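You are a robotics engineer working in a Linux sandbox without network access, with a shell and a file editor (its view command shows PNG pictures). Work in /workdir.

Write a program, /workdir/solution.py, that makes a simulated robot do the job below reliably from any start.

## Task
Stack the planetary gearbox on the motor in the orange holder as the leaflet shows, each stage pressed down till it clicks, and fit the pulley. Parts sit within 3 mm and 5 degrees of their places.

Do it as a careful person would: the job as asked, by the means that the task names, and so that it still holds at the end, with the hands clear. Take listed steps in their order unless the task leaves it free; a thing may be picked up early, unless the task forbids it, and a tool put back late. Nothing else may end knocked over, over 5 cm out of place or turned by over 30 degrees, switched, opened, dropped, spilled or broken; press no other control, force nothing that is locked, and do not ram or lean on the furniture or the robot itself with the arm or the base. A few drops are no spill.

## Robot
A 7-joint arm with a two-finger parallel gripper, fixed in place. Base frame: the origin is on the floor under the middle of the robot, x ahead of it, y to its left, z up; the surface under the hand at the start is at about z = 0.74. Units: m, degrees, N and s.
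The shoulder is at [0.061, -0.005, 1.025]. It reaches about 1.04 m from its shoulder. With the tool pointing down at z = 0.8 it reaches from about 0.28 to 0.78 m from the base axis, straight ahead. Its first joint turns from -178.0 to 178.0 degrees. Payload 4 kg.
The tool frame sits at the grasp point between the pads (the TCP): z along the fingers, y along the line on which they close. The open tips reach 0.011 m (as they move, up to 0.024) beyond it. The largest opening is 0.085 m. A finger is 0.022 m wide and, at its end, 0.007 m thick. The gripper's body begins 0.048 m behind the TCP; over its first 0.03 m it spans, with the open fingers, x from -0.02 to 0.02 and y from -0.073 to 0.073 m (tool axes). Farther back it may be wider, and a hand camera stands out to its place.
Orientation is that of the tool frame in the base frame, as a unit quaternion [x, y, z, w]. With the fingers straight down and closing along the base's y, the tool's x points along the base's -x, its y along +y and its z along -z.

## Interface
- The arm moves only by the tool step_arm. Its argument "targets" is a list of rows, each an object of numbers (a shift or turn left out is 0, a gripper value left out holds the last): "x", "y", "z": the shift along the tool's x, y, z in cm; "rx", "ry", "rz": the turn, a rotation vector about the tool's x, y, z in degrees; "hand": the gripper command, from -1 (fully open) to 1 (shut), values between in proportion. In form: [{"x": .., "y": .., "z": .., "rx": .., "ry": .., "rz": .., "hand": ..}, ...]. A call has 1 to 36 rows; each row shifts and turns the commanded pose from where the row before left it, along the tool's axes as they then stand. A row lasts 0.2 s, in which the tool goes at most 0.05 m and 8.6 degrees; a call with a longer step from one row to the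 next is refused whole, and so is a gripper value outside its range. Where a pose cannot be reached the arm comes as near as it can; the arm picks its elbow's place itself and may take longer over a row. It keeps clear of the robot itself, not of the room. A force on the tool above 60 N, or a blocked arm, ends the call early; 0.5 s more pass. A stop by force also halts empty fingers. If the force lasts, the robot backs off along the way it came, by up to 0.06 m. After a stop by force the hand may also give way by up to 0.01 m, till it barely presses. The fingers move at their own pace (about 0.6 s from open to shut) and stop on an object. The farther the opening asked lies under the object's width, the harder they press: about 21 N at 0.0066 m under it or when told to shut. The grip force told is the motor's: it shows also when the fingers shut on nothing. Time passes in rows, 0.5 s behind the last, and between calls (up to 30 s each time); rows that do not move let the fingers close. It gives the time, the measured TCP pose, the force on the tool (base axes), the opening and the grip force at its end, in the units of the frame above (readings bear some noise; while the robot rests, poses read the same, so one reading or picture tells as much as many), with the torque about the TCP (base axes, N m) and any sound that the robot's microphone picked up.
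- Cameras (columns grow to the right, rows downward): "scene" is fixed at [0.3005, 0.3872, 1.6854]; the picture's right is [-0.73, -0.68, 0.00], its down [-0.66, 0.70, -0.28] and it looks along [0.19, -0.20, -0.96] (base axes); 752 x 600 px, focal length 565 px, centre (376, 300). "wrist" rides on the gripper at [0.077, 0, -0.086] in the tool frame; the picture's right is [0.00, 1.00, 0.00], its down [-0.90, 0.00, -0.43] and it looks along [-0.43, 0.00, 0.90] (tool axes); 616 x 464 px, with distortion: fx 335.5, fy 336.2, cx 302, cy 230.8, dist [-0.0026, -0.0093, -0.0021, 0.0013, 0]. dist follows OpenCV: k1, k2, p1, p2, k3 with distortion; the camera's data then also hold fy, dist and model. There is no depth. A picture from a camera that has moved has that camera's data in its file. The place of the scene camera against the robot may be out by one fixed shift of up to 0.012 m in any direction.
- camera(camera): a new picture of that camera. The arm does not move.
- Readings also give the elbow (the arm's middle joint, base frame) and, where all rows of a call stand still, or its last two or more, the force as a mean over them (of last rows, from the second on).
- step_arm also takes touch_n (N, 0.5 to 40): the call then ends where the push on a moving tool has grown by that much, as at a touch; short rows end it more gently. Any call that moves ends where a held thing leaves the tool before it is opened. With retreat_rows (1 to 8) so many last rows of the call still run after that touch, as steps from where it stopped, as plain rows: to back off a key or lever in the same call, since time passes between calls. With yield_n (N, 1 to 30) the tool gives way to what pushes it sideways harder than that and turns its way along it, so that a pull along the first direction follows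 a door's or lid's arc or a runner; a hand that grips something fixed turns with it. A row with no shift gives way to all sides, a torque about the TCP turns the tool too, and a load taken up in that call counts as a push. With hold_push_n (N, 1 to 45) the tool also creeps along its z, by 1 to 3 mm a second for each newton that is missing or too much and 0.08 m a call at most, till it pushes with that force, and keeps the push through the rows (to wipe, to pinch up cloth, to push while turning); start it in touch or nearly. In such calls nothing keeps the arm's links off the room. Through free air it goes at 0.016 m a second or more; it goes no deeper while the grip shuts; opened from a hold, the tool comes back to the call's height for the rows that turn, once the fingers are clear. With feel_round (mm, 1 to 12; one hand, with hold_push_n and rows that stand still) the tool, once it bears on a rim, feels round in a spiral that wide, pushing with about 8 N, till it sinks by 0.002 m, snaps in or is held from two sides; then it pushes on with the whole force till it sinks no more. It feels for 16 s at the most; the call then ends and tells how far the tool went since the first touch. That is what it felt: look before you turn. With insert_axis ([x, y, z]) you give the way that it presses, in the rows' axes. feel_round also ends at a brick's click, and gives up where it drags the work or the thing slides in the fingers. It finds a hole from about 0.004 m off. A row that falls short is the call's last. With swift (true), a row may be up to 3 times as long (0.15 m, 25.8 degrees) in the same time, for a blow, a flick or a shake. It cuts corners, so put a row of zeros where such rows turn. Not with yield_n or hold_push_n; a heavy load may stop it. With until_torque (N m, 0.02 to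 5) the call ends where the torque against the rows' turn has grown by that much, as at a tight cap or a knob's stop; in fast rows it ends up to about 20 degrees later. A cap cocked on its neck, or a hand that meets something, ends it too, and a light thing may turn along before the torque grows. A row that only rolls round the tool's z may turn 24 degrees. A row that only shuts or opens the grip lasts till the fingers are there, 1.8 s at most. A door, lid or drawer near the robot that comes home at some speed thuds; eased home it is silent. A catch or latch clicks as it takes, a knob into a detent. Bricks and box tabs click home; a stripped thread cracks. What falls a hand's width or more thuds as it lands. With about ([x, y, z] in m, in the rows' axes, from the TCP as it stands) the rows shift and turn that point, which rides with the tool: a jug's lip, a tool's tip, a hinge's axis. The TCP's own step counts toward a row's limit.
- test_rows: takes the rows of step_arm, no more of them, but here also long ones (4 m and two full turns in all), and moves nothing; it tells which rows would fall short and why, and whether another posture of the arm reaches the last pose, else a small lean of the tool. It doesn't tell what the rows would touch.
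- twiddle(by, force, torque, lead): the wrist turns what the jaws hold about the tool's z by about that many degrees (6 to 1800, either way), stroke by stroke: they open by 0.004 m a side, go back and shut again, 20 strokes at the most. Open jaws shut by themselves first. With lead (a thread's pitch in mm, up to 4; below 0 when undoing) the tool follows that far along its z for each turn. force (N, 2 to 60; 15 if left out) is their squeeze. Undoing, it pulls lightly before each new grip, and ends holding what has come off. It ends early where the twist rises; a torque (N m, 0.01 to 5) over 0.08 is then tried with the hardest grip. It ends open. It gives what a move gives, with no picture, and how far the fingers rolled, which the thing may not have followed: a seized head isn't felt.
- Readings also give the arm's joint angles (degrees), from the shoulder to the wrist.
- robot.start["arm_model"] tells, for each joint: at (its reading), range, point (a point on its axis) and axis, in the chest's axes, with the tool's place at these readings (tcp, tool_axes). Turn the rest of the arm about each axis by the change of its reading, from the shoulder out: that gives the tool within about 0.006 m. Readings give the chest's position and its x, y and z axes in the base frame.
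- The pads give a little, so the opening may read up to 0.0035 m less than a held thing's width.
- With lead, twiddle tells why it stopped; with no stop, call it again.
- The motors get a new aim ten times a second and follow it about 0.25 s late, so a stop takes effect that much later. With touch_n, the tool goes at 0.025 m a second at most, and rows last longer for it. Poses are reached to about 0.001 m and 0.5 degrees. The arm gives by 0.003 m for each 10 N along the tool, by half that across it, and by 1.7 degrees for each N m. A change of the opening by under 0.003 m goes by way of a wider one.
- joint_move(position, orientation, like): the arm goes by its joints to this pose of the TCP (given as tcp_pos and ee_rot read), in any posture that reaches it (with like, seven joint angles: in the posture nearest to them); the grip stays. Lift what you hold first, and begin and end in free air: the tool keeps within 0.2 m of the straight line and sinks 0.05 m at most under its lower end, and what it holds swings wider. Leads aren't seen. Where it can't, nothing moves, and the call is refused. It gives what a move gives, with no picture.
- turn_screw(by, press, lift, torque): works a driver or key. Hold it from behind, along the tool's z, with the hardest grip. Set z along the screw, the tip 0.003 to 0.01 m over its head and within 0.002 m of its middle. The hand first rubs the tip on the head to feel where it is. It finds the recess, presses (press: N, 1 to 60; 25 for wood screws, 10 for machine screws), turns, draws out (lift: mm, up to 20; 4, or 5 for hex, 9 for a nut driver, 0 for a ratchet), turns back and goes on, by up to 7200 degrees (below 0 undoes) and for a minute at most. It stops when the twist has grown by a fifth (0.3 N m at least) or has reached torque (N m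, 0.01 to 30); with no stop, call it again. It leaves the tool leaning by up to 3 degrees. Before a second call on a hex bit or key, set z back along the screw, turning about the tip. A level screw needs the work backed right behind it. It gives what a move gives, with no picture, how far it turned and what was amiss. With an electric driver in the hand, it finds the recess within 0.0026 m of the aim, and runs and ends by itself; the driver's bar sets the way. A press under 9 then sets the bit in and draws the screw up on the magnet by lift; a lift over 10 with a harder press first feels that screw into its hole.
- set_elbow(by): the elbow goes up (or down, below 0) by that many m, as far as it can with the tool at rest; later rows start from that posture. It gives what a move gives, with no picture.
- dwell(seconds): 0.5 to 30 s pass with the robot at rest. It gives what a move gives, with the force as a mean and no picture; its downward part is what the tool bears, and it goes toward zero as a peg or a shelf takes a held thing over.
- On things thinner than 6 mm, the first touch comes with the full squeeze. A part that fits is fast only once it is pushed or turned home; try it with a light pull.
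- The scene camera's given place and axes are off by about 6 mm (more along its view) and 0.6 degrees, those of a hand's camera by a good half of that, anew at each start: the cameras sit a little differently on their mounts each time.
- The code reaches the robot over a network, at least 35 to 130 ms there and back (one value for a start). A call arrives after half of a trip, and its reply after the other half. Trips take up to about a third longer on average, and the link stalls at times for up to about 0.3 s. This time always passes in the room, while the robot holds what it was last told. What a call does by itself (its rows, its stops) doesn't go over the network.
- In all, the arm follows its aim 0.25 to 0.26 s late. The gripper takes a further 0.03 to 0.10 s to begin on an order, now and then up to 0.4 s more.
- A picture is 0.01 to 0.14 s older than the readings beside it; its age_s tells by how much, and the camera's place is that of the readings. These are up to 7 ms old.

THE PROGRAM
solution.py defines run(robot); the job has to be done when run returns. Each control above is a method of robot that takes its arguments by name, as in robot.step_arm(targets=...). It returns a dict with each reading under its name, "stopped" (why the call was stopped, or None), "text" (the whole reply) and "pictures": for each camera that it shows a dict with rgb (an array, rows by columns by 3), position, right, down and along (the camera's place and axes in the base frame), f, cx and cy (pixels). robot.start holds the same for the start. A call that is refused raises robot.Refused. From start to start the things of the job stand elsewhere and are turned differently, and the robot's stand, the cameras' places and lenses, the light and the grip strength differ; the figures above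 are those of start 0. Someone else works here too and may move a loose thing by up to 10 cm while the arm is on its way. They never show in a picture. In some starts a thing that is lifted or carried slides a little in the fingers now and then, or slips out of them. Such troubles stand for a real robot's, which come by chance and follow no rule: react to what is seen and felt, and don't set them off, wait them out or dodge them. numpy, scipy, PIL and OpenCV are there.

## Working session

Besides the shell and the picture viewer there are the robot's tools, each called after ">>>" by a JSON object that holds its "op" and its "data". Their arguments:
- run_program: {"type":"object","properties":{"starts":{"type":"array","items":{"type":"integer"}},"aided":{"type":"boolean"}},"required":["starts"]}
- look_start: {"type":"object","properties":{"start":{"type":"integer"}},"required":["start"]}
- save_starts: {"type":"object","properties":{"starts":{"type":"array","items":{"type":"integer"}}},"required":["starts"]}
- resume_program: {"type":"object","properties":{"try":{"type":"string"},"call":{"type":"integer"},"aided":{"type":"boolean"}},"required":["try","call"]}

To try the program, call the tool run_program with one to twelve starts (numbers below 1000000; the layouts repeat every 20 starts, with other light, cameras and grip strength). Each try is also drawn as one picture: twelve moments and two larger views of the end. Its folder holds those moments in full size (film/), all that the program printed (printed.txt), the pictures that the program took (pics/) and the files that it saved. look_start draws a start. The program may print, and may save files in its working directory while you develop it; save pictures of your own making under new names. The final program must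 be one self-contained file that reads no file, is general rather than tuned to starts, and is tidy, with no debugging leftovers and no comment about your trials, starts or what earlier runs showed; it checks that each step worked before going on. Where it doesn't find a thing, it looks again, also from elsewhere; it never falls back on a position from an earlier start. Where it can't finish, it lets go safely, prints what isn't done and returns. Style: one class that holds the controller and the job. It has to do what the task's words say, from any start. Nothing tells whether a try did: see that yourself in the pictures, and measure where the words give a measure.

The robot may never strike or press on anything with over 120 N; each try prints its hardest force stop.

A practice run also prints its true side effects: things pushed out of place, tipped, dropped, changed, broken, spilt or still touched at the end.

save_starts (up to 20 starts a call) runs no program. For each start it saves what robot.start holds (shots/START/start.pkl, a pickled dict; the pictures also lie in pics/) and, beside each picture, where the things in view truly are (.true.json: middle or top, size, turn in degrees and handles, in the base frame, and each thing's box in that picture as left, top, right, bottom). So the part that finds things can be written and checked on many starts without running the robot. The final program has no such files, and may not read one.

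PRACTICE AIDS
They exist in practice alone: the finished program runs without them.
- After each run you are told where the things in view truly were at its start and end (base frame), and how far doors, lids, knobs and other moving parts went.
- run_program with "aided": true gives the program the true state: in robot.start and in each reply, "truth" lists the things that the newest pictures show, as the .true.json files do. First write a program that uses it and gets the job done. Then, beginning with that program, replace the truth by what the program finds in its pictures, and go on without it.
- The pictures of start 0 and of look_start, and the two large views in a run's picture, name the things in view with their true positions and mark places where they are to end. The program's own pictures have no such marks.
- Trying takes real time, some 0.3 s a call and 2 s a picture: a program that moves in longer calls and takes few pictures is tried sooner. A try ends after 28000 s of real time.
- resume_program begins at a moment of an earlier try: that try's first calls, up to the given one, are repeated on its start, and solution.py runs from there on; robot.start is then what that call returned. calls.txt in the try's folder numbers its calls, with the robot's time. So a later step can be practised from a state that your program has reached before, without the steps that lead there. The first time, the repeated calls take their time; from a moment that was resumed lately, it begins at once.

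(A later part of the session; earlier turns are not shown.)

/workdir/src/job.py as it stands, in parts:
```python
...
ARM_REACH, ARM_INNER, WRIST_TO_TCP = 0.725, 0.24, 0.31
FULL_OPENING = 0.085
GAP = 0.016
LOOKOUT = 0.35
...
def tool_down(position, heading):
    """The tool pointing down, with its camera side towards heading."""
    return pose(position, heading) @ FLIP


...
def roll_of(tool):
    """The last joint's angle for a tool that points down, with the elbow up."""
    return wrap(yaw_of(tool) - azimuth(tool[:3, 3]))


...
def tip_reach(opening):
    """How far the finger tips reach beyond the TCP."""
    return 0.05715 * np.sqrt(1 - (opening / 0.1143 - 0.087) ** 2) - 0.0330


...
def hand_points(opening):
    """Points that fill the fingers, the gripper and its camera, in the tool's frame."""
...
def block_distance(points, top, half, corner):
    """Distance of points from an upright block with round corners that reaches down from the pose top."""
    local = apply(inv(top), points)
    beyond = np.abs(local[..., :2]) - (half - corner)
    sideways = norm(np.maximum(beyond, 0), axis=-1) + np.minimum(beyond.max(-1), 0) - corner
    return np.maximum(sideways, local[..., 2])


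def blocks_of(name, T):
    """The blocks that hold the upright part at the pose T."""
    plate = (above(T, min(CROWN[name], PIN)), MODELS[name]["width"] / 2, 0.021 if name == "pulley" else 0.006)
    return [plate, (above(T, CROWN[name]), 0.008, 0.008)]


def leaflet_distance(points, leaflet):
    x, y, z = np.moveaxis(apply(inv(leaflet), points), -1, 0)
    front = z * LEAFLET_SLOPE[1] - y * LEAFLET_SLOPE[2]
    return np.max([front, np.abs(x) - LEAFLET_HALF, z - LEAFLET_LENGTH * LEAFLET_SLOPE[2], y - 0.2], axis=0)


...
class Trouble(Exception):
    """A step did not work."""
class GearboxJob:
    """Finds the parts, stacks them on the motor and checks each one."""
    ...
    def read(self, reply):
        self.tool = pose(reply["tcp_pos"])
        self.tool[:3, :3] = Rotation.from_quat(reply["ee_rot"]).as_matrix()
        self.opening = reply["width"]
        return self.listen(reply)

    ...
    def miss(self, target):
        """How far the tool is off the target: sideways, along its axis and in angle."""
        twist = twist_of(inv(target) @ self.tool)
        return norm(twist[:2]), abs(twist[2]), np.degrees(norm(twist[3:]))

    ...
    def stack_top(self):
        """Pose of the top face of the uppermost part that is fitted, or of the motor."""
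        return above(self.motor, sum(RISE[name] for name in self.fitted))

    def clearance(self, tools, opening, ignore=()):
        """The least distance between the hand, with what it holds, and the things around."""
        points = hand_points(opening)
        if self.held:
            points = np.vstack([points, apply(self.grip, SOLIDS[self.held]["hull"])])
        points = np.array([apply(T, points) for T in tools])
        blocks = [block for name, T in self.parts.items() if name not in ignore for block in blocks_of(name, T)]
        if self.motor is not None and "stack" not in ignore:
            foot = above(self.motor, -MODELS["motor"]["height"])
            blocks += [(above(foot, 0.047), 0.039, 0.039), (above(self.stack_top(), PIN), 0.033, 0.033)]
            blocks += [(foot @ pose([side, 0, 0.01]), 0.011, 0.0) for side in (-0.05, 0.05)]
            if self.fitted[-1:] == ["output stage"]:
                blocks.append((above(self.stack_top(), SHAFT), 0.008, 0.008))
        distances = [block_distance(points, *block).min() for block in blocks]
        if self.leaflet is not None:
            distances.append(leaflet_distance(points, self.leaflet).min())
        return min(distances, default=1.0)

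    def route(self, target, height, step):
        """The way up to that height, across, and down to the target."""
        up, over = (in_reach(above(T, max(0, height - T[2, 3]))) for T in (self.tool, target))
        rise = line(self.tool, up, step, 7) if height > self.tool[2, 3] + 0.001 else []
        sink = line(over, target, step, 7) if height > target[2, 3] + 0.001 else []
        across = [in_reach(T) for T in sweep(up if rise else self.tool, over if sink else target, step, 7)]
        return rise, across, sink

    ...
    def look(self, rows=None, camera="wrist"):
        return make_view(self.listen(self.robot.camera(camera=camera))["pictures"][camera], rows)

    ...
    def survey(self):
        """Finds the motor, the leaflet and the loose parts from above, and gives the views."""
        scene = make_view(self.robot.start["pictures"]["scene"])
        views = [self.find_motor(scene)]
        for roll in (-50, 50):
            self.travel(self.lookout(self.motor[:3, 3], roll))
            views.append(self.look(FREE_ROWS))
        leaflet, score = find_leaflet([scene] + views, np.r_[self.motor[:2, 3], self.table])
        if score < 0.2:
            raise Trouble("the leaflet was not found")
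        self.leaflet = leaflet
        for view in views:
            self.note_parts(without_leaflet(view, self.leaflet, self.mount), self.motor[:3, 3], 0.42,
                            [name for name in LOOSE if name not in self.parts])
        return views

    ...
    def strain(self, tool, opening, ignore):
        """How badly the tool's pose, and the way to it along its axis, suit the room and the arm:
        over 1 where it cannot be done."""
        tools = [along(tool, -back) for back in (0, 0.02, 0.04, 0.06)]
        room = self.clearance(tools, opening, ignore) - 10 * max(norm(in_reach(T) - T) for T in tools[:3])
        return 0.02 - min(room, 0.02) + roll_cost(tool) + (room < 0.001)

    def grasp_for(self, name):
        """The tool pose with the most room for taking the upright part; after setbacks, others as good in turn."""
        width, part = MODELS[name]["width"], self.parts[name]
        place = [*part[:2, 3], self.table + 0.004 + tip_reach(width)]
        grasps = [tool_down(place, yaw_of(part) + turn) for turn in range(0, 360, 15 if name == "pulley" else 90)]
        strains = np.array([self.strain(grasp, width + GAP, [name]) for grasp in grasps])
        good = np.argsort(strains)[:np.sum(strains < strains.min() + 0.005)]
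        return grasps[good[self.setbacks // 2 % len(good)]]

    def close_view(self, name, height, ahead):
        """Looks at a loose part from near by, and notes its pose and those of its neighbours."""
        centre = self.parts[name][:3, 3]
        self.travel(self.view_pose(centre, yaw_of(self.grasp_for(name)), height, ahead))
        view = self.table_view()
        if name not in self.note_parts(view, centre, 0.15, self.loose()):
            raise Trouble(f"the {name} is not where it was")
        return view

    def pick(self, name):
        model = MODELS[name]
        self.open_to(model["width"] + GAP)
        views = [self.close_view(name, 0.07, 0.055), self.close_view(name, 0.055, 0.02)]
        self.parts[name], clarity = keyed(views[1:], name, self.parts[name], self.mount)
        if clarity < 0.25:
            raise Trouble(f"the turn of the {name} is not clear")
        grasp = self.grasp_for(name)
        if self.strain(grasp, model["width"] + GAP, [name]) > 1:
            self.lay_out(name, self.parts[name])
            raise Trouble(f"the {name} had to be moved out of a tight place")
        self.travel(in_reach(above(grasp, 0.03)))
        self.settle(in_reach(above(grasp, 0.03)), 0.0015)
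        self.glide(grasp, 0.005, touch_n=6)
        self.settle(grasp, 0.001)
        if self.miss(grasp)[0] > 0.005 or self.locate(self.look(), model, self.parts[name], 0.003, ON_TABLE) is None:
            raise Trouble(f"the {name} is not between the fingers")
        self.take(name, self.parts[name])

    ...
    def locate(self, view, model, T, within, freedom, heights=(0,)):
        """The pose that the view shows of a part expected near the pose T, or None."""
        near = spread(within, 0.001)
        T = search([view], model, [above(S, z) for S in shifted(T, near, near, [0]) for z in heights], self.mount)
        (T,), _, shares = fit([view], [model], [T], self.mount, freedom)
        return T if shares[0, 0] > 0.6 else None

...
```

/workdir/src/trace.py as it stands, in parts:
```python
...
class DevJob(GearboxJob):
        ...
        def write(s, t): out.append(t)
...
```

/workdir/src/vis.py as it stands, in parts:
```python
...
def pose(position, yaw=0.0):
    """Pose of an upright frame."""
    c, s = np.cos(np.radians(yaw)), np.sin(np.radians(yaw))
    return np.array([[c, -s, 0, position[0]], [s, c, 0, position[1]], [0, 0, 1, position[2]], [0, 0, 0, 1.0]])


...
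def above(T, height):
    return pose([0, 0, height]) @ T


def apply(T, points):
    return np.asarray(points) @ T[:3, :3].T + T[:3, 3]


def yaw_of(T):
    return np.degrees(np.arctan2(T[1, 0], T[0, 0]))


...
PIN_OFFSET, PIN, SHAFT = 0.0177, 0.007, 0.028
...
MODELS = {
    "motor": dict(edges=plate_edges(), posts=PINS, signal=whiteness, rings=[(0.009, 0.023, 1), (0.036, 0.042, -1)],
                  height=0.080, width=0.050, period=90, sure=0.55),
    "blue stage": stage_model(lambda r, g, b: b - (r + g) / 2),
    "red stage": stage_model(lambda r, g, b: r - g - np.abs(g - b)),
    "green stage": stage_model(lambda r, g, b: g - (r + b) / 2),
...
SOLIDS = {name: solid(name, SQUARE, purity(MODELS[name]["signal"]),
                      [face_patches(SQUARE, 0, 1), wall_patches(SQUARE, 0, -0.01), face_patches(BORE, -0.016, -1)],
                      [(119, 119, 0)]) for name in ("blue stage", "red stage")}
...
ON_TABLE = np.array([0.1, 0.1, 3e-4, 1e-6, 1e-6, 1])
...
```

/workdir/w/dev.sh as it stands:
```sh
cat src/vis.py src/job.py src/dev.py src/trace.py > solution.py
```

View /workdir/runs/032_start115/film.png

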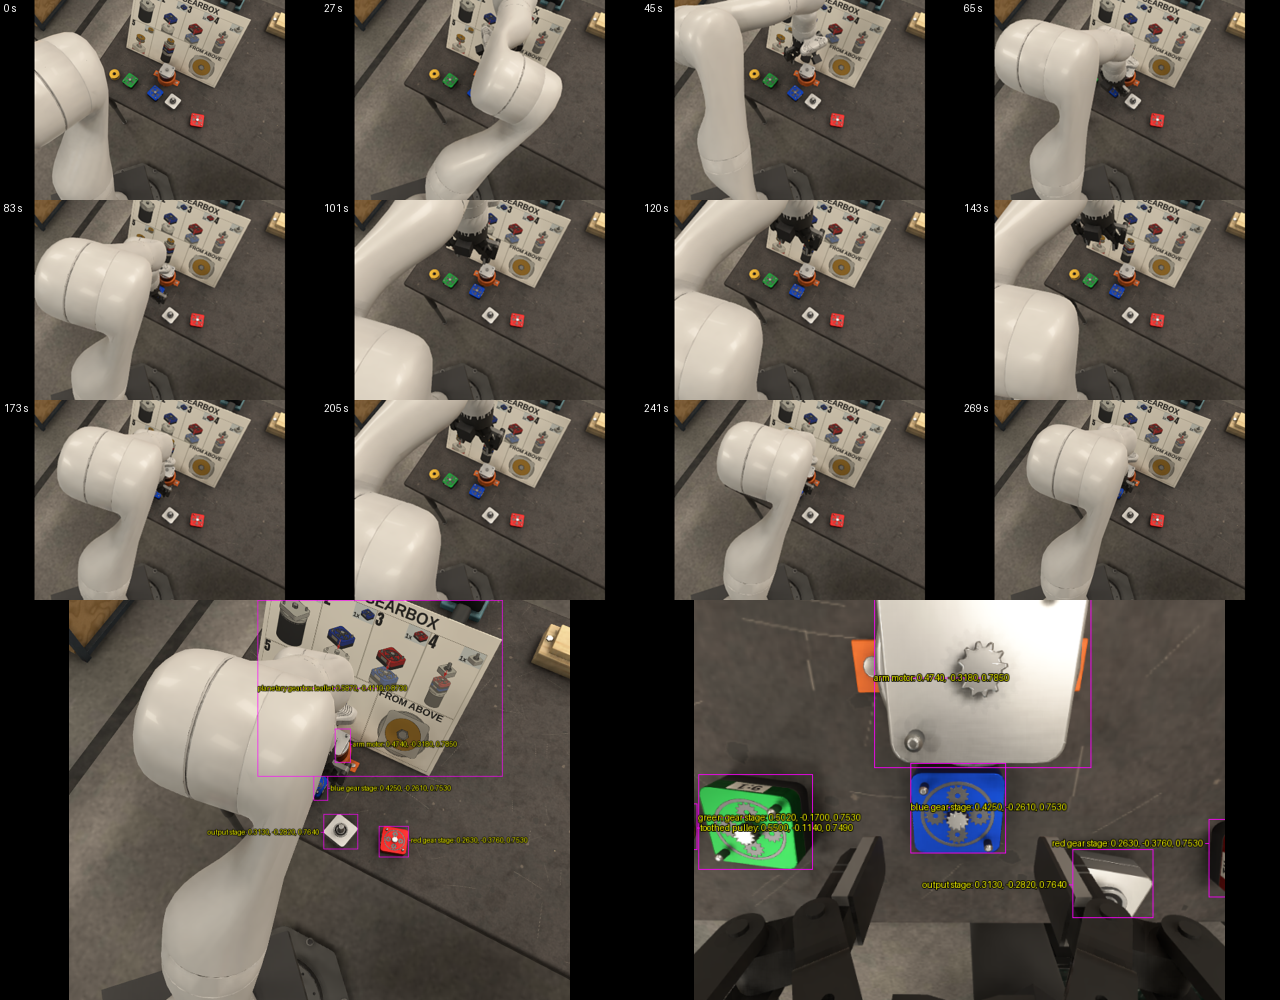

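```bash
cd /workdir; sed -n 20,75p runs/032_start115/calls.txt | cut -c1-220; ls runs/032_start115/pics | head -50 | tr '\n' ' '
```

```text
20 44.9 s step_arm
21 45.0 s camera
22 48.0 s step_arm
23 53.0 s step_arm
24 53.1 s camera
25 55.8 s step_arm
26 55.8 s camera
27 58.5 s step_arm
28 60.7 s step_arm
29 60.8 s camera
30 62.4 s step_arm
31 64.6 s step_arm
32 65.8 s step_arm
33 68.7 s step_arm
34 69.9 s step_arm
35 71.7 s step_arm
36 74.1 s step_arm
37 76.0 s joint_move
38 77.3 s step_arm
39 77.3 s camera
40 80.1 s step_arm
41 82.9 s step_arm
42 83.0 s camera
43 85.6 s step_arm
44 85.7 s camera
45 88.4 s step_arm
46 89.8 s step_arm
47 92.0 s step_arm
48 93.2 s step_arm
49 93.3 s camera
50 95.1 s step_arm
51 98.1 s step_arm
52 99.3 s joint_move
53 100.6 s step_arm
54 100.6 s camera
55 103.3 s step_arm
56 106.0 s step_arm
57 106.1 s camera
58 108.7 s step_arm
59 108.8 s camera
60 111.4 s step_arm
61 113.6 s step_arm
62 114.8 s step_arm
63 114.9 s camera
64 116.8 s step_arm
65 119.8 s step_arm
66 121.0 s joint_move
67 122.4 s step_arm
68 122.5 s camera
69 125.2 s step_arm
70 127.9 s step_arm
71 128.0 s camera
72 130.6 s step_arm
73 130.7 s camera
74 133.3 s step_arm
75 135.8 s step_arm
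000_scene.json 000_scene.png 000_wrist.json 000_wrist.png 004_wrist.json 004_wrist.png 006_wrist.json 006_wrist.png 009_wrist.json 009_wrist.png 012_wrist.json 012_wrist.png 014_wrist.json 014_wrist.png 017_wrist.json 017_wrist.png 019_wrist.json 019_wrist.png 022_wrist.json 022_wrist.png 024_wrist.json 024_wrist.png 027_wrist.json 027_wrist.png 031_wrist.json 031_wrist.png 033_wrist.json 033_wrist.png 037_wrist.json 037_wrist.png 050_wrist.json 050_wrist.png 054_wrist.json 054_wrist.png 056_wrist.json 056_wrist.png 062_wrist.json 062_wrist.png 069_wrist.json 069_wrist.png 073_wrist.json 073_wrist.png 075_wrist.json 075_wrist.png 080_wrist.json 080_wrist.png 086_wrist.json 086_wrist.png 090_wrist.json 090_wrist.png 
```

```bash
cd /workdir; python3 - <<'E'
import cv2,numpy as np
d='runs/032_start115/pics/'
ims=[cv2.imread(d+f'{n}_wrist.png') for n in ('037','054','056','062')]
cv2.imwrite('w/z.png',np.vstack([np.hstack(ims[:2]),np.hstack(ims[2:])]))
E
```

```text
(no output)
```

View /workdir/w/z.png

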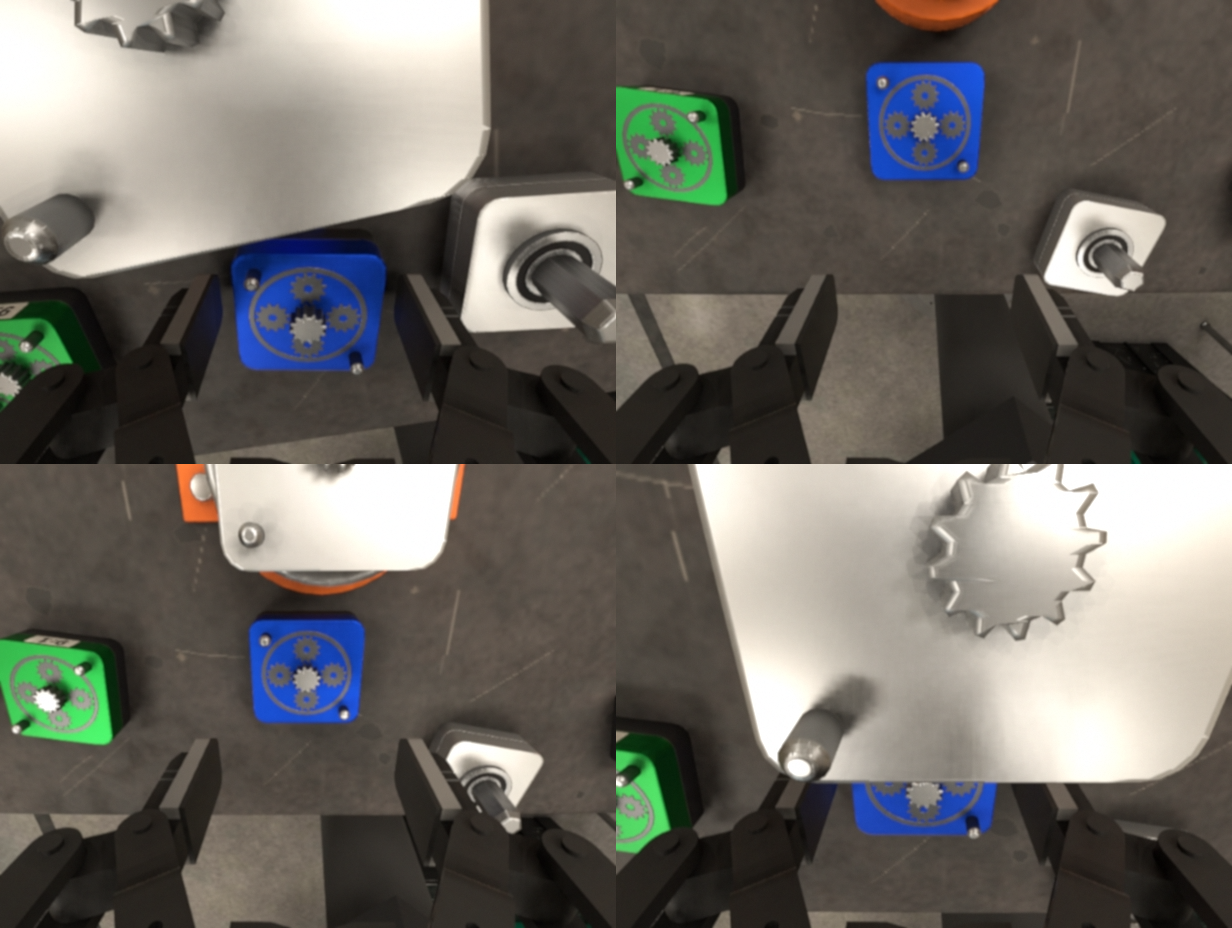

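```bash
cd /workdir; cp solution.py w/solution_032.py; cp src/job.py w/job_032.py; cp src/vis.py w/vis_032.py; python3 - <<'E'
p='src/job.py'; s=open(p).read()
old=s[s.index('    def clearance(self, tools'):s.index('    def route(self')]
new='''    def distance(self, points, ignore=()):
        """The least distance between the points and the things around."""
        blocks = [block for name, T in self.parts.items() if name not in ignore for block in blocks_of(name, T)]
        if self.motor is not None and "stack" not in ignore:
            foot = above(self.motor, -MODELS["motor"]["height"])
            blocks += [(above(foot, 0.047), 0.039, 0.039), (above(self.stack_top(), PIN), 0.033, 0.033)]
            blocks += [(foot @ pose([side, 0, 0.01]), 0.011, 0.0) for side in (-0.05, 0.05)]
            if self.fitted[-1:] == ["output stage"]:
                blocks.append((above(self.stack_top(), SHAFT), 0.008, 0.008))
        distances = [block_distance(points, *block).min() for block in blocks]
        if self.leaflet is not None:
            distances.append(leaflet_distance(points, self.leaflet).min())
        return min(distances, default=1.0)

    def clearance(self, tools, opening, ignore=()):
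        """The least distance between the hand, with what it holds, and the things around."""
        points = hand_points(opening)
        if self.held:
            points = np.vstack([points, apply(self.grip, SOLIDS[self.held]["hull"])])
        return self.distance(np.array([apply(T, points) for T in tools]), ignore)

'''
s=s.replace(old,new)
old=s[s.index('    def grasp_for(self'):s.index('    def close_view(self')]
new='''    def in_sight(self, name, grasp):
        """Tells whether the camera has a free view of the part when the tool is at that grasp."""
        return self.distance(apply(grasp, np.linspace([0.015, 0, 0], CAMERA, 20)), [name]) > 0

    def grasp_for(self, name):
        """The tool pose with the most room for taking the upright part; after setbacks, others in turn."""
        width, part = MODELS[name]["width"], self.parts[name]
        place = [*part[:2, 3], self.table + 0.004 + tip_reach(width)]
        grasps = [tool_down(place, yaw_of(part) + turn) for turn in range(0, 360, 15 if name == "pulley" else 90)]
        strains = np.array([self.strain(T, width + GAP, [name]) + 0.004 * (not self.in_sight(name, T)) for T in grasps])
        good = np.argsort(strains)[:np.sum(strains <= strains.min() + 0.0025 * self.setbacks)]
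        return grasps[good[self.setbacks // 2 % len(good)]]

'''
s=s.replace(old,new)
s=s.replace('''        if self.miss(grasp)[0] > 0.005 or self.locate(self.look(), model, self.parts[name], 0.003, ON_TABLE) is None:
            raise Trouble(f"the {name} is not between the fingers")
''','''        gone = self.in_sight(name, grasp) and self.locate(self.look(), model, self.parts[name], 0.003, ON_TABLE) is None
        if gone or self.miss(grasp)[0] > 0.005:
            raise Trouble(f"the {name} is not between the fingers")
''')
s=s.replace('''FULL_OPENING = 0.085
''','''CAMERA = np.array([0.077, 0, -0.086])
FULL_OPENING = 0.085
''')
open(p,'w').write(s)
E
awk 'length>120' src/job.py; sh w/dev.sh; cat > w/o.py <<'E'
import sys; sys.path.insert(0,'.')
import importlib.util,numpy as np
sp=importlib.util.spec_from_file_location('s','solution.py'); S=importlib.util.module_from_spec(sp); sp.loader.exec_module(S)
class R: start=dict(tcp_pos=[0.5,0,1],ee_rot=[0,1,0,0],width=0.085)
j=S.GearboxJob(R()); j.motor=S.pose([0.474,-0.318,0.82],-135); j.leaflet=S.pose([0.54,-0.365,0.74],-134)
j.parts={'green stage':S.pose([0.502,-0.17,0.76],-143),'output stage':S.pose([0.313,-0.282,0.76],-147)}
for p in ([0.425,-0.261,0.76],[0.419,-0.253,0.76],[0.41,-0.245,0.76]):
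  j.parts['blue stage']=S.pose(p,-45)
  for t in range(0,360,90):
    g=S.tool_down([*p[:2],0.744+S.tip_reach(0.05)],-45+t); print(t,round(S.roll_of(g)),round(j.strain(g,0.066,['blue stage']),4),j.in_sight('blue stage',g),end=' | ')
  print()
E
python3 w/o.py
```

```text
0 -9 0.0087 False | 90 81 1.0397 True | 180 171 1.0141 True | 270 -99 1.04 True | 
0 -10 0.0087 False | 90 80 1.0361 True | 180 170 1.014 True | 270 -100 1.0365 True | 
0 -10 0.0087 True | 90 80 1.0287 True | 180 170 1.0152 True | 270 -100 1.0291 True | 
```

>>> {"op": "run_program", "data": {"starts": [115,120,121,122,123,124,125,126,127,128,129,135], "aided": true}}

```text
start 115: the program ran to its end; ended at 299 s after 191 calls; force stops 0; side effects: none; picture: runs/033_start115/film.png
truly, at the start (base frame, m): toothed pulley middle [0.55, -0.114, 0.749], turned -98.0 degrees; blue gear stage middle [0.419, -0.253, 0.753], turned -59.0 degrees; red gear stage middle [0.263, -0.376, 0.753], turned 153.0 degrees; output stage middle [0.364, -0.309, 0.764], turned -145.0 degrees; green gear stage middle [0.502, -0.17, 0.753], turned -143.0 degrees
truly, at the end (base frame, m): toothed pulley middle [0.474, -0.319, 0.893], turned -136.0 degrees; blue gear stage middle [0.474, -0.319, 0.834], turned 45.0 degrees; red gear stage middle [0.474, -0.319, 0.854], turned -135.0 degrees; output stage middle [0.474, -0.319, 0.885], turned -135.0 degrees; arm motor middle [0.474, -0.319, 0.785], turned -135.0 degrees; planetary gearbox leaflet middle [0.587, -0.411, 0.873], turned -134.0 degrees; green gear stage middle [0.502, -0.17, 0.753], turned -143.0 degrees
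misses 6 layouts 0 sounds ['snap', 'snap', 'snap']
The gearbox is stacked and the pulley is fitted.

start 120: the program ran to its end; ended at 247 s after 154 calls; force stops 0; side effects: none; picture: runs/033_start120/film.png
truly, at the start (base frame, m): toothed pulley middle [0.502, 0.463, 0.749], turned -52.0 degrees; blue gear stage middle [0.518, 0.229, 0.753], turned -140.0 degrees; red gear stage middle [0.511, 0.054, 0.753], turned -124.0 degrees; output stage middle [0.592, -0.02, 0.764], turned -177.0 degrees; green gear stage middle [0.525, 0.385, 0.753], turned -98.0 degrees; arm motor middle [0.61, 0.26, 0.785], turned -90.0 degrees
truly, at the end (base frame, m): toothed pulley middle [0.61, 0.26, 0.893], turned -90.0 degrees; blue gear stage middle [0.61, 0.26, 0.834], turned -90.0 degrees; red gear stage middle [0.61, 0.26, 0.854], turned -90.0 degrees; output stage middle [0.61, 0.26, 0.885], turned -90.0 degrees; arm motor middle [0.61, 0.26, 0.785], turned -90.0 degrees; planetary gearbox leaflet middle [0.791, 0.227, 0.873], turned -90.0 degrees; green gear stage middle [0.525, 0.385, 0.753], turned -98.0 degrees
misses 0 layouts 0 sounds ['snap', 'snap', 'snap']
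The gearbox is stacked and the pulley is fitted.

start 121: the program ran to its end; ended at 291 s after 183 calls; force stops 0; side effects: none; picture: runs/033_start121/film.png
truly, at the start (base frame, m): toothed pulley middle [0.562, -0.127, 0.749], turned 158.0 degrees; blue gear stage middle [0.568, 0.013, 0.753], turned 24.0 degrees; red gear stage middle [0.281, -0.257, 0.753], turned -67.0 degrees; output stage middle [0.189, -0.371, 0.764], turned -122.0 degrees
truly, at the end (base frame, m): toothed pulley middle [0.438, -0.212, 0.893], turned 105.0 degrees; blue gear stage middle [0.438, -0.212, 0.834], turned 45.0 degrees; red gear stage middle [0.438, -0.212, 0.854], turned 45.0 degrees; output stage middle [0.438, -0.212, 0.885], turned -135.0 degrees; arm motor middle [0.438, -0.212, 0.785], turned -135.0 degrees; planetary gearbox leaflet middle [0.562, -0.337, 0.873], turned -136.0 degrees; green gear stage middle [0.467, -0.064, 0.753], turned -143.0 degrees
misses 2 layouts 0 sounds ['snap', 'snap', 'snap']
Trouble: stopped in row 7: the held thing left the tool; the commanded pose is now the measured one
The gearbox is stacked and the pulley is fitted.

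start 122: the program ran to its end; ended at 316 s after 200 calls; force stops 0; side effects: none; picture: runs/033_start122/film.png
truly, at the start (base frame, m): toothed pulley middle [0.437, -0.513, 0.749], turned -24.0 degrees; blue gear stage middle [0.362, -0.533, 0.753], turned -3.0 degrees; red gear stage middle [0.18, -0.538, 0.753], turned 43.0 degrees; output stage middle [0.083, -0.501, 0.764], turned -151.0 degrees; arm motor middle [0.26, -0.51, 0.785], turned -180.0 degrees; green gear stage middle [0.385, -0.425, 0.753], turned 172.0 degrees; planetary gearbox leaflet middle [0.24, -0.685, 0.873], turned -180.0 degrees
truly, at the end (base frame, m): toothed pulley middle [0.26, -0.51, 0.893], turned -61.0 degrees; blue gear stage middle [0.26, -0.51, 0.834], turned -1.0 degrees; red gear stage middle [0.26, -0.51, 0.854], turned 179.0 degrees; output stage middle [0.26, -0.51, 0.885], turned 179.0 degrees; arm motor middle [0.26, -0.51, 0.785], turned 179.0 degrees; planetary gearbox leaflet middle [0.24, -0.685, 0.873], turned -180.0 degrees; green gear stage middle [0.385, -0.425, 0.753], turned 172.0 degrees
misses 4 layouts 0 sounds ['snap', 'thud', 'snap', 'snap']
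Trouble: stopped in row 7: the held thing left the tool; the commanded pose is now the measured one
Trouble: stopped in row 9: the held thing left the tool; the commanded pose is now the measured one
The gearbox is stacked and the pulley is fitted.

start 123: the program ran to its end; ended at 339 s after 213 calls; force stops 0; side effects: none; picture: runs/033_start123/film.png
truly, at the start (base frame, m): toothed pulley middle [0.635, -0.188, 0.749], turned -158.0 degrees; blue gear stage middle [0.369, -0.271, 0.753], turned 62.0 degrees; red gear stage middle [0.411, -0.407, 0.753], turned 29.0 degrees; output stage middle [0.296, -0.42, 0.764], turned 59.0 degrees
truly, at the end (base frame, m): toothed pulley middle [0.474, -0.319, 0.893], turned 166.0 degrees; blue gear stage middle [0.474, -0.319, 0.834], turned 45.0 degrees; red gear stage middle [0.474, -0.319, 0.854], turned -135.0 degrees; output stage middle [0.474, -0.319, 0.885], turned 45.0 degrees; arm motor middle [0.474, -0.319, 0.785], turned -135.0 degrees; planetary gearbox leaflet middle [0.652, -0.396, 0.873], turned -134.0 degrees; green gear stage middle [0.502, -0.17, 0.753], turned -143.0 degrees
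misses 7 layouts 0 sounds ['snap', 'snap', 'snap']
Trouble: stopped in row 10: the held thing left the tool; the commanded pose is now the measured one
The gearbox is stacked and the pulley is fitted.

start 124: the program ran to its end; ended at 316 s after 214 calls; force stops 0; side effects: none; picture: runs/033_start124/film.png
truly, at the start (base frame, m): toothed pulley middle [0.351, -0.447, 0.749], turned 115.0 degrees; blue gear stage middle [0.425, -0.563, 0.753], turned 64.0 degrees; red gear stage middle [0.195, -0.498, 0.753], turned -14.0 degrees; output stage middle [0.058, -0.56, 0.764], turned -41.0 degrees; green gear stage middle [0.435, -0.475, 0.753], turned 172.0 degrees; arm motor middle [0.31, -0.56, 0.785], turned -180.0 degrees
truly, at the end (base frame, m): toothed pulley middle [0.31, -0.56, 0.893], turned 119.0 degrees; blue gear stage middle [0.31, -0.56, 0.834], turned 0.0 degrees; red gear stage middle [0.31, -0.56, 0.854], turned 0.0 degrees; output stage middle [0.31, -0.56, 0.885], turned 0.0 degrees; arm motor middle [0.31, -0.56, 0.785], turned 180.0 degrees; planetary gearbox leaflet middle [0.201, -0.72, 0.873], turned -178.0 degrees; green gear stage middle [0.435, -0.475, 0.753], turned 172.0 degrees
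misses 10 layouts 0 sounds ['snap', 'snap', 'snap']
The gearbox is stacked and the pulley is fitted.

start 125: the program ran to its end; ended at 319 s after 208 calls; force stops 0; side effects: none; picture: runs/033_start125/film.png
truly, at the start (base frame, m): toothed pulley middle [0.51, -0.151, 0.749], turned 80.0 degrees; blue gear stage middle [0.318, -0.362, 0.753], turned -19.0 degrees; red gear stage middle [0.173, -0.337, 0.753], turned 74.0 degrees; output stage middle [0.284, -0.273, 0.764], turned 88.0 degrees
truly, at the end (base frame, m): toothed pulley middle [0.403, -0.248, 0.893], turned 44.0 degrees; blue gear stage middle [0.403, -0.248, 0.834], turned 45.0 degrees; red gear stage middle [0.403, -0.248, 0.854], turned -136.0 degrees; output stage middle [0.403, -0.248, 0.885], turned -136.0 degrees; arm motor middle [0.403, -0.248, 0.785], turned -135.0 degrees; planetary gearbox leaflet middle [0.522, -0.406, 0.873], turned -136.0 degrees; green gear stage middle [0.431, -0.099, 0.753], turned -143.0 degrees
misses 1 layouts 0 sounds ['snap', 'snap', 'thud', 'snap']
Trouble: stopped in row 10: the held thing left the tool; the commanded pose is now the measured one
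Trouble: the pulley is not between the fingers
Trouble: stopped in row 5: the held thing left the tool; the commanded pose is now the measured one
The gearbox is stacked and the pulley is fitted.

start 126: the program ran to its end; ended at 265 s after 163 calls; force stops 0; side effects: none; picture: runs/033_start126/film.png
truly, at the start (base frame, m): toothed pulley middle [0.119, -0.554, 0.749], turned -158.0 degrees; blue gear stage middle [0.415, -0.545, 0.753], turned -12.0 degrees; red gear stage middle [0.168, -0.463, 0.753], turned -74.0 degrees; output stage middle [0.041, -0.509, 0.764], turned -24.0 degrees; arm motor middle [0.21, -0.56, 0.785], turned -180.0 degrees
truly, at the end (base frame, m): toothed pulley middle [0.21, -0.56, 0.893], turned 180.0 degrees; blue gear stage middle [0.21, -0.56, 0.834], turned 0.0 degrees; red gear stage middle [0.21, -0.56, 0.854], turned 0.0 degrees; output stage middle [0.21, -0.56, 0.885], turned 0.0 degrees; arm motor middle [0.21, -0.56, 0.785], turned 180.0 degrees; planetary gearbox leaflet middle [0.16, -0.734, 0.873], turned -177.0 degrees; green gear stage middle [0.335, -0.475, 0.753], turned 172.0 degrees
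misses 1 layouts 0 sounds ['snap', 'snap', 'snap']
The gearbox is stacked and the pulley is fitted.

start 127: the program ran to its end; ended at 288 s after 177 calls; force stops 0; side effects: none; picture: runs/033_start127/film.png
truly, at the start (base frame, m): toothed pulley middle [0.354, 0.4, 0.749], turned -164.0 degrees; blue gear stage middle [0.507, 0.419, 0.753], turned 140.0 degrees; red gear stage middle [0.578, 0.168, 0.753], turned -12.0 degrees; output stage middle [0.69, 0.213, 0.764], turned 179.0 degrees; green gear stage middle [0.453, 0.361, 0.753], turned -53.0 degrees
truly, at the end (base frame, m): toothed pulley middle [0.602, 0.332, 0.893], turned -167.0 degrees; blue gear stage middle [0.602, 0.332, 0.834], turned -45.0 degrees; red gear stage middle [0.602, 0.332, 0.854], turned -45.0 degrees; output stage middle [0.602, 0.332, 0.885], turned 135.0 degrees; arm motor middle [0.602, 0.332, 0.785], turned -45.0 degrees; planetary gearbox leaflet middle [0.681, 0.505, 0.873], turned -46.0 degrees; green gear stage middle [0.453, 0.361, 0.753], turned -53.0 degrees
misses 2 layouts 0 sounds ['snap', 'snap', 'snap']
Trouble: the blue stage is not where it was
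The gearbox is stacked and the pulley is fitted.

start 128: the program ran to its end; ended at 267 s after 172 calls; force stops 0; side effects: none; picture: runs/033_start128/film.png
truly, at the start (base frame, m): toothed pulley middle [0.538, 0.212, 0.749], turned -166.0 degrees; blue gear stage middle [0.334, 0.428, 0.753], turned -117.0 degrees; red gear stage middle [0.579, 0.134, 0.753], turned 54.0 degrees; output stage middle [0.734, 0.167, 0.764], turned -119.0 degrees; arm motor middle [0.53, 0.332, 0.785], turned -45.0 degrees; green gear stage middle [0.382, 0.361, 0.753], turned -53.0 degrees; planetary gearbox leaflet middle [0.59, 0.491, 0.873], turned -46.0 degrees
truly, at the end (base frame, m): toothed pulley middle [0.53, 0.333, 0.893], turned -105.0 degrees; blue gear stage middle [0.53, 0.333, 0.834], turned -45.0 degrees; red gear stage middle [0.53, 0.333, 0.854], turned -45.0 degrees; output stage middle [0.53, 0.333, 0.885], turned -45.0 degrees; arm motor middle [0.53, 0.333, 0.785], turned -45.0 degrees; planetary gearbox leaflet middle [0.59, 0.491, 0.873], turned -46.0 degrees; green gear stage middle [0.382, 0.361, 0.753], turned -53.0 degrees
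misses 5 layouts 0 sounds ['snap', 'snap', 'snap']
The gearbox is stacked and the pulley is fitted.

start 129: the program ran to its end; ended at 321 s after 203 calls; force stops 0; side effects: none; picture: runs/033_start129/film.png
truly, at the start (base frame, m): toothed pulley middle [0.38, -0.153, 0.749], turned -84.0 degrees; blue gear stage middle [0.477, -0.033, 0.753], turned -81.0 degrees; red gear stage middle [0.241, -0.313, 0.753], turned -116.0 degrees; output stage middle [0.32, -0.354, 0.764], turned -118.0 degrees; arm motor middle [0.403, -0.248, 0.785], turned -135.0 degrees; planetary gearbox leaflet middle [0.52, -0.38, 0.873], turned -134.0 degrees
truly, at the end (base frame, m): toothed pulley middle [0.404, -0.247, 0.893], turned 164.0 degrees; blue gear stage middle [0.404, -0.247, 0.834], turned -136.0 degrees; red gear stage middle [0.404, -0.247, 0.854], turned -136.0 degrees; output stage middle [0.404, -0.247, 0.885], turned 44.0 degrees; arm motor middle [0.404, -0.247, 0.785], turned -136.0 degrees; planetary gearbox leaflet middle [0.52, -0.38, 0.873], turned -134.0 degrees; green gear stage middle [0.431, -0.099, 0.753], turned -143.0 degrees
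misses 5 layouts 0 sounds ['snap', 'snap', 'pop', 'snap', 'snap']
Trouble: the pulley is not on its seat
The gearbox is stacked and the pulley is fitted.

start 135: the program ran to its end; ended at 279 s after 169 calls; force stops 0; side effects: none; picture: runs/033_start135/film.png
truly, at the start (base frame, m): toothed pulley middle [0.55, -0.114, 0.749], turned -98.0 degrees; blue gear stage middle [0.419, -0.253, 0.753], turned -59.0 degrees; red gear stage middle [0.263, -0.376, 0.753], turned 153.0 degrees; output stage middle [0.364, -0.309, 0.764], turned -145.0 degrees; arm motor middle [0.474, -0.318, 0.785], turned -135.0 degrees; planetary gearbox leaflet middle [0.587, -0.411, 0.873], turned -134.0 degrees; green gear stage middle [0.502, -0.17, 0.753], turned -143.0 degrees
truly, at the end (base frame, m): toothed pulley middle [0.474, -0.319, 0.893], turned -135.0 degrees; blue gear stage middle [0.474, -0.319, 0.834], turned -135.0 degrees; red gear stage middle [0.474, -0.319, 0.854], turned -135.0 degrees; output stage middle [0.474, -0.319, 0.885], turned -135.0 degrees; arm motor middle [0.474, -0.319, 0.785], turned -135.0 degrees; planetary gearbox leaflet middle [0.587, -0.411, 0.873], turned -134.0 degrees; green gear stage middle [0.502, -0.17, 0.753], turned -143.0 degrees
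misses 3 layouts 0 sounds ['snap', 'snap', 'snap']
Trouble: the blue stage is not where it was
The gearbox is stacked and the pulley is fitted.
```

```bash
cd /workdir; grep -n 'camera="\|camera=camera' src/job.py; sed -i 's/scene = make_view(self.robot.start\["pictures"\]\["scene"\])/scene = self.look(camera="scene")/' src/job.py; grep -n 'camera="' src/job.py; sh w/dev.sh; sed -n '/pick pulley/,$p' runs/033_start129/trace.txt | cut -c1-150; for s in 122 125; do echo; grep -B4 -A5 thud runs/033_start$s/trace.txt | cut -c1-170; done
```

```text
299:    def look(self, rows=None, camera="wrist"):
300:        return make_view(self.listen(self.robot.camera(camera=camera))["pictures"][camera], rows)
299:    def look(self, rows=None, camera="wrist"):
344:        scene = self.look(camera="scene")
144 232.7 pick pulley
153 247.1   locate [-0.    0.33  0.08 -0.   -0.   -0.56]
153 247.1   take [-44.5, 38.7, -25.7, 123.0, 38.0, 26.1, 54.9] [-0.1, 0.7, 0.7]
155 251.0  picked roll 91 force 43 [-49.8, 32.7, -33.0, 121.0, 31.2, 34.7, 60.3]
158 257.6  grip [ 1.97 -0.23  8.06] moved [1.77 0.19 0.57] [-1.11 -1.03  0.12]
158 257.6   locate [ 1.12  0.2  -0.02 -0.    0.   -0.16]
158 257.6  present roll -11 [ 1.12  0.2  -0.16]
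166 268.9   touch 2.5 True 15.3
166 268.9   miss [ 0.67 -0.25 20.3  -0.38  0.06  0.26] F [-1.21  0.1  -1.5 ]
174 281.5   touch 2.5 True 2.4
174 281.5   IN   [-0.45 -0.36  7.36  0.1  -0.19 -0.24] F [ 0.39  0.32 -0.5 ]
178 284.7   locate [-0.25 -0.5  -1.77 -1.28  2.37  0.37]
178 284.7  inspect True ([0.404, -0.247, 0.893], 164.0, 0)
182 293.7   touch 2 True 4.7
183 295.5   push 3.5 925.8 [-0.53, 0.5, 3.3]
187 299.3   locate [ 2.34  0.69  3.9   2.02 -2.06 -1.31]
189 300.7   locate [  0.36   0.49  -2.46 -12.11  13.54   0.44]
189 300.7  inspect False ([0.403, -0.247, 0.893], 164.0, 0)
Trouble: the pulley is not on its seat
189 300.7 RECOVER 0.0573 [ 383.4 -226.5  952.9]
193 304.9   locate [-0.94 -0.67 -2.69 -2.49  2.58  0.16]
193 304.9  inspect True ([0.403, -0.247, 0.893], 164.0, 0)
197 313.8   touch 2 True 4.8
198 315.6   push 3.5 925.9 [-0.67, 0.33, 3.66]
202 319.4   locate [ 1.52  0.27  2.22  1.18 -1.   -0.09]
202 319.4  inspect True ([0.404, -0.247, 0.893], 164.0, 0)
202 319.4 RECOVER 0.0577 [ 404.  -247.9  944.9]
The gearbox is stacked and the pulley is fitted.

 73 126.5 pick red stage
 81 140.2   locate [ 0.06 -0.13 -0.17 -0.    0.    0.15]
 81 140.2   take [-63.6, 52.3, 25.3, 84.2, -26.9, 49.5, -39.5] [0.6, 0.1, 1.2]
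 83 144.1  picked roll -60 force 35 [-62.6, 48.0, 27.2, 82.6, -24.9, 55.2, -41.1]
   [85 t=147.9] heard: thud
Trouble: stopped in row 9: the held thing left the tool; the commanded pose is now the measured one
 85 147.9 RECOVER 0.0 [ 185.3 -534.2  888.9]
 91 156.4 found True red stage [ 184.97 -542.32  759.72] ([0.185, -0.542, 0.753], 42.0, 0)
 91 156.4 pick red stage
 99 169.2   locate [ 0.26  0.15  0.02 -0.   -0.    0.26]

 83 134.5 pick output stage
 92 148.6   locate [ 0.32 -0.13 -0.2  -0.    0.   -0.06]
 92 148.6   take [-51.9, 35.2, -1.4, 124.3, 1.9, 20.3, -43.2] [0.1, 0.6, -0.6]
 94 152.4  picked roll -42 force 34 [-52.9, 28.1, -2.9, 122.0, 3.0, 30.2, -44.5]
   [96 t=156.2] heard: thud
Trouble: stopped in row 10: the held thing left the tool; the commanded pose is now the measured one
 96 156.2 RECOVER 0.0 [ 300.1 -275.5  910.8]
102 163.8 found True output stage [ 283.22 -289.78  759.74] ([0.283, -0.29, 0.764], 85.0, 0)
102 163.8 pick output stage
110 175.0   locate [ 0.07  0.14 -0.12  0.    0.   -0.09]
```

>>> {"op": "resume_program", "data": {"try": "runs/032_start115", "call": 38, "aided": true}}

```text
start 115: the program ran to its end; ended at 335 s after 166 calls; force stops 0; side effects: none; picture: runs/034_start115/film.png
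truly, at the start (base frame, m): toothed pulley middle [0.55, -0.114, 0.749], turned -98.0 degrees; blue gear stage middle [0.419, -0.253, 0.753], turned -59.0 degrees; red gear stage middle [0.263, -0.376, 0.753], turned 153.0 degrees; output stage middle [0.364, -0.309, 0.764], turned -145.0 degrees; green gear stage middle [0.502, -0.17, 0.753], turned -143.0 degrees
truly, at the end (base frame, m): toothed pulley middle [0.474, -0.318, 0.893], turned -135.0 degrees; blue gear stage middle [0.474, -0.318, 0.834], turned 45.0 degrees; red gear stage middle [0.474, -0.318, 0.854], turned -135.0 degrees; output stage middle [0.474, -0.318, 0.885], turned -135.0 degrees; arm motor middle [0.474, -0.318, 0.785], turned -135.0 degrees; planetary gearbox leaflet middle [0.587, -0.411, 0.873], turned -134.0 degrees; green gear stage middle [0.502, -0.17, 0.753], turned -143.0 degrees
misses 0 layouts 0 sounds ['snap', 'snap', 'snap']
Trouble: stopped in row 8: the held thing left the tool; the commanded pose is now the measured one
The gearbox is stacked and the pulley is fitted.
```

```bash
cd /workdir; sed -n 1,12p runs/034_start115/trace.txt | cut -c1-150; echo; grep -B14 -A14 "pop" runs/033_start129/trace.txt | cut -c1-150; grep -l pop runs/0{28,30,33}_*/trace.txt
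```

```text
leaflet 0.6 [ 516.34 -346.25] -134
  8  87.0 survey [-46.8, 31.0, -17.4, 57.8, 9.1, 92.4, 44.4] ['blue stage', 'red stage', 'output stage', 'pulley', 'green stage']
 22 114.1 calib [-1.53  1.34  0.38  3.2  -3.96 -3.44] 0.73923 [ 474.11 -319.26] 45.1 ([0.474, -0.318, 0.785], -135.0, 0)
 22 114.1 pick blue stage
 30 131.5   take [-35.3, 42.0, 0.9, 105.1, -1.2, 32.9, -8.5] [-0.1, 0.8, -0.9]
Trouble: stopped in row 8: the held thing left the tool; the commanded pose is now the measured one
 32 135.2 RECOVER 0.0 [ 428.4 -264.4  811.9]
 38 143.8 found True blue stage [ 427.65 -264.89  759.32] ([0.427, -0.264, 0.753], -45.0, 0)
 38 143.8 pick blue stage
 46 158.0   take [-40.2, 42.4, -6.1, 104.8, 7.1, 33.1, -15.9] [0.2, 0.3, 0.0]
 48 161.9  picked roll -10 force 22 [-40.8, 36.8, -6.9, 103.2, 6.0, 40.2, -15.0]
 51 167.5  grip [-1.4   1.39  4.71] moved [-1.4   0.79  0.31] [-0.42 -0.7   0.03]

   [88 t=145.0] heard: snap
 88 145.0   push 3.5 890.3 [-0.32, 0.12, 2.36]
 92 149.1   locate [-0.17 -0.23  0.09  0.4   0.22  0.17]
 92 149.1  inspect True ([0.403, -0.248, 0.854], -136.0, 0)
 92 149.1 pick output stage
101 162.3   locate [-0.18 -0.06  0.07  0.    0.   -0.02]
101 162.3   take [-48.5, 41.1, 7.9, 107.9, -9.8, 31.5, -55.6] [-0.3, -0.7, 0.3]
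103 166.2  picked roll -64 force 43 [-47.5, 35.5, 9.6, 105.9, -8.7, 39.5, -56.3]
106 174.3  grip [-1.28  1.13  4.47] moved [-0.83  1.29  0.18] [-0.21 -1.42  0.06]
106 174.3   locate [-0.18 -0.03  0.27 -0.   -0.   -0.15]
106 174.3  present roll 86 [-0.18 -0.03 -0.15]
111 182.6   miss [ 0.47  0.91  6.03  0.17 -0.22 -0.  ] F [ 0.44 -1.77  3.78]
115 187.7   miss [ 0.8  -0.19  5.92  0.33 -0.05  0.06] F [0.65 2.28 1.75]
121 195.3   miss [ 0.25  0.01  6.22  0.17 -0.34  0.09] F [ 2.7  -1.52  4.07]
   [126 t=201.7] heard: pop
126 201.7   IN   [ 0.62  0.24  3.21 -0.04  0.06 -0.04] F [ 0.89 -0.85 -0.89]
130 204.9   locate [-0.05 -0.41  1.25  0.03  0.46 -0.27]
130 204.9  inspect True ([0.403, -0.248, 0.886], 44.0, 0)
133 211.2   touch 2 True 5.2
   [134 t=213.0] heard: snap
134 213.0   push 3.5 932.1 [-0.15, -0.09, 2.52]
138 217.1   locate [ 0.16 -0.01  0.22  0.1   0.44 -0.27]
138 217.1  inspect True ([0.403, -0.248, 0.885], 44.0, 0)
142 228.5   touch 2 True 1.6
   [143 t=230.3] heard: snap
143 230.3   push 5 841.6 [-2.45, -2.41, 1.84]
144 232.7 pick pulley
153 247.1   locate [-0.    0.33  0.08 -0.   -0.   -0.56]
153 247.1   take [-44.5, 38.7, -25.7, 123.0, 38.0, 26.1, 54.9] [-0.1, 0.7, 0.7]
runs/033_start129/trace.txt
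```

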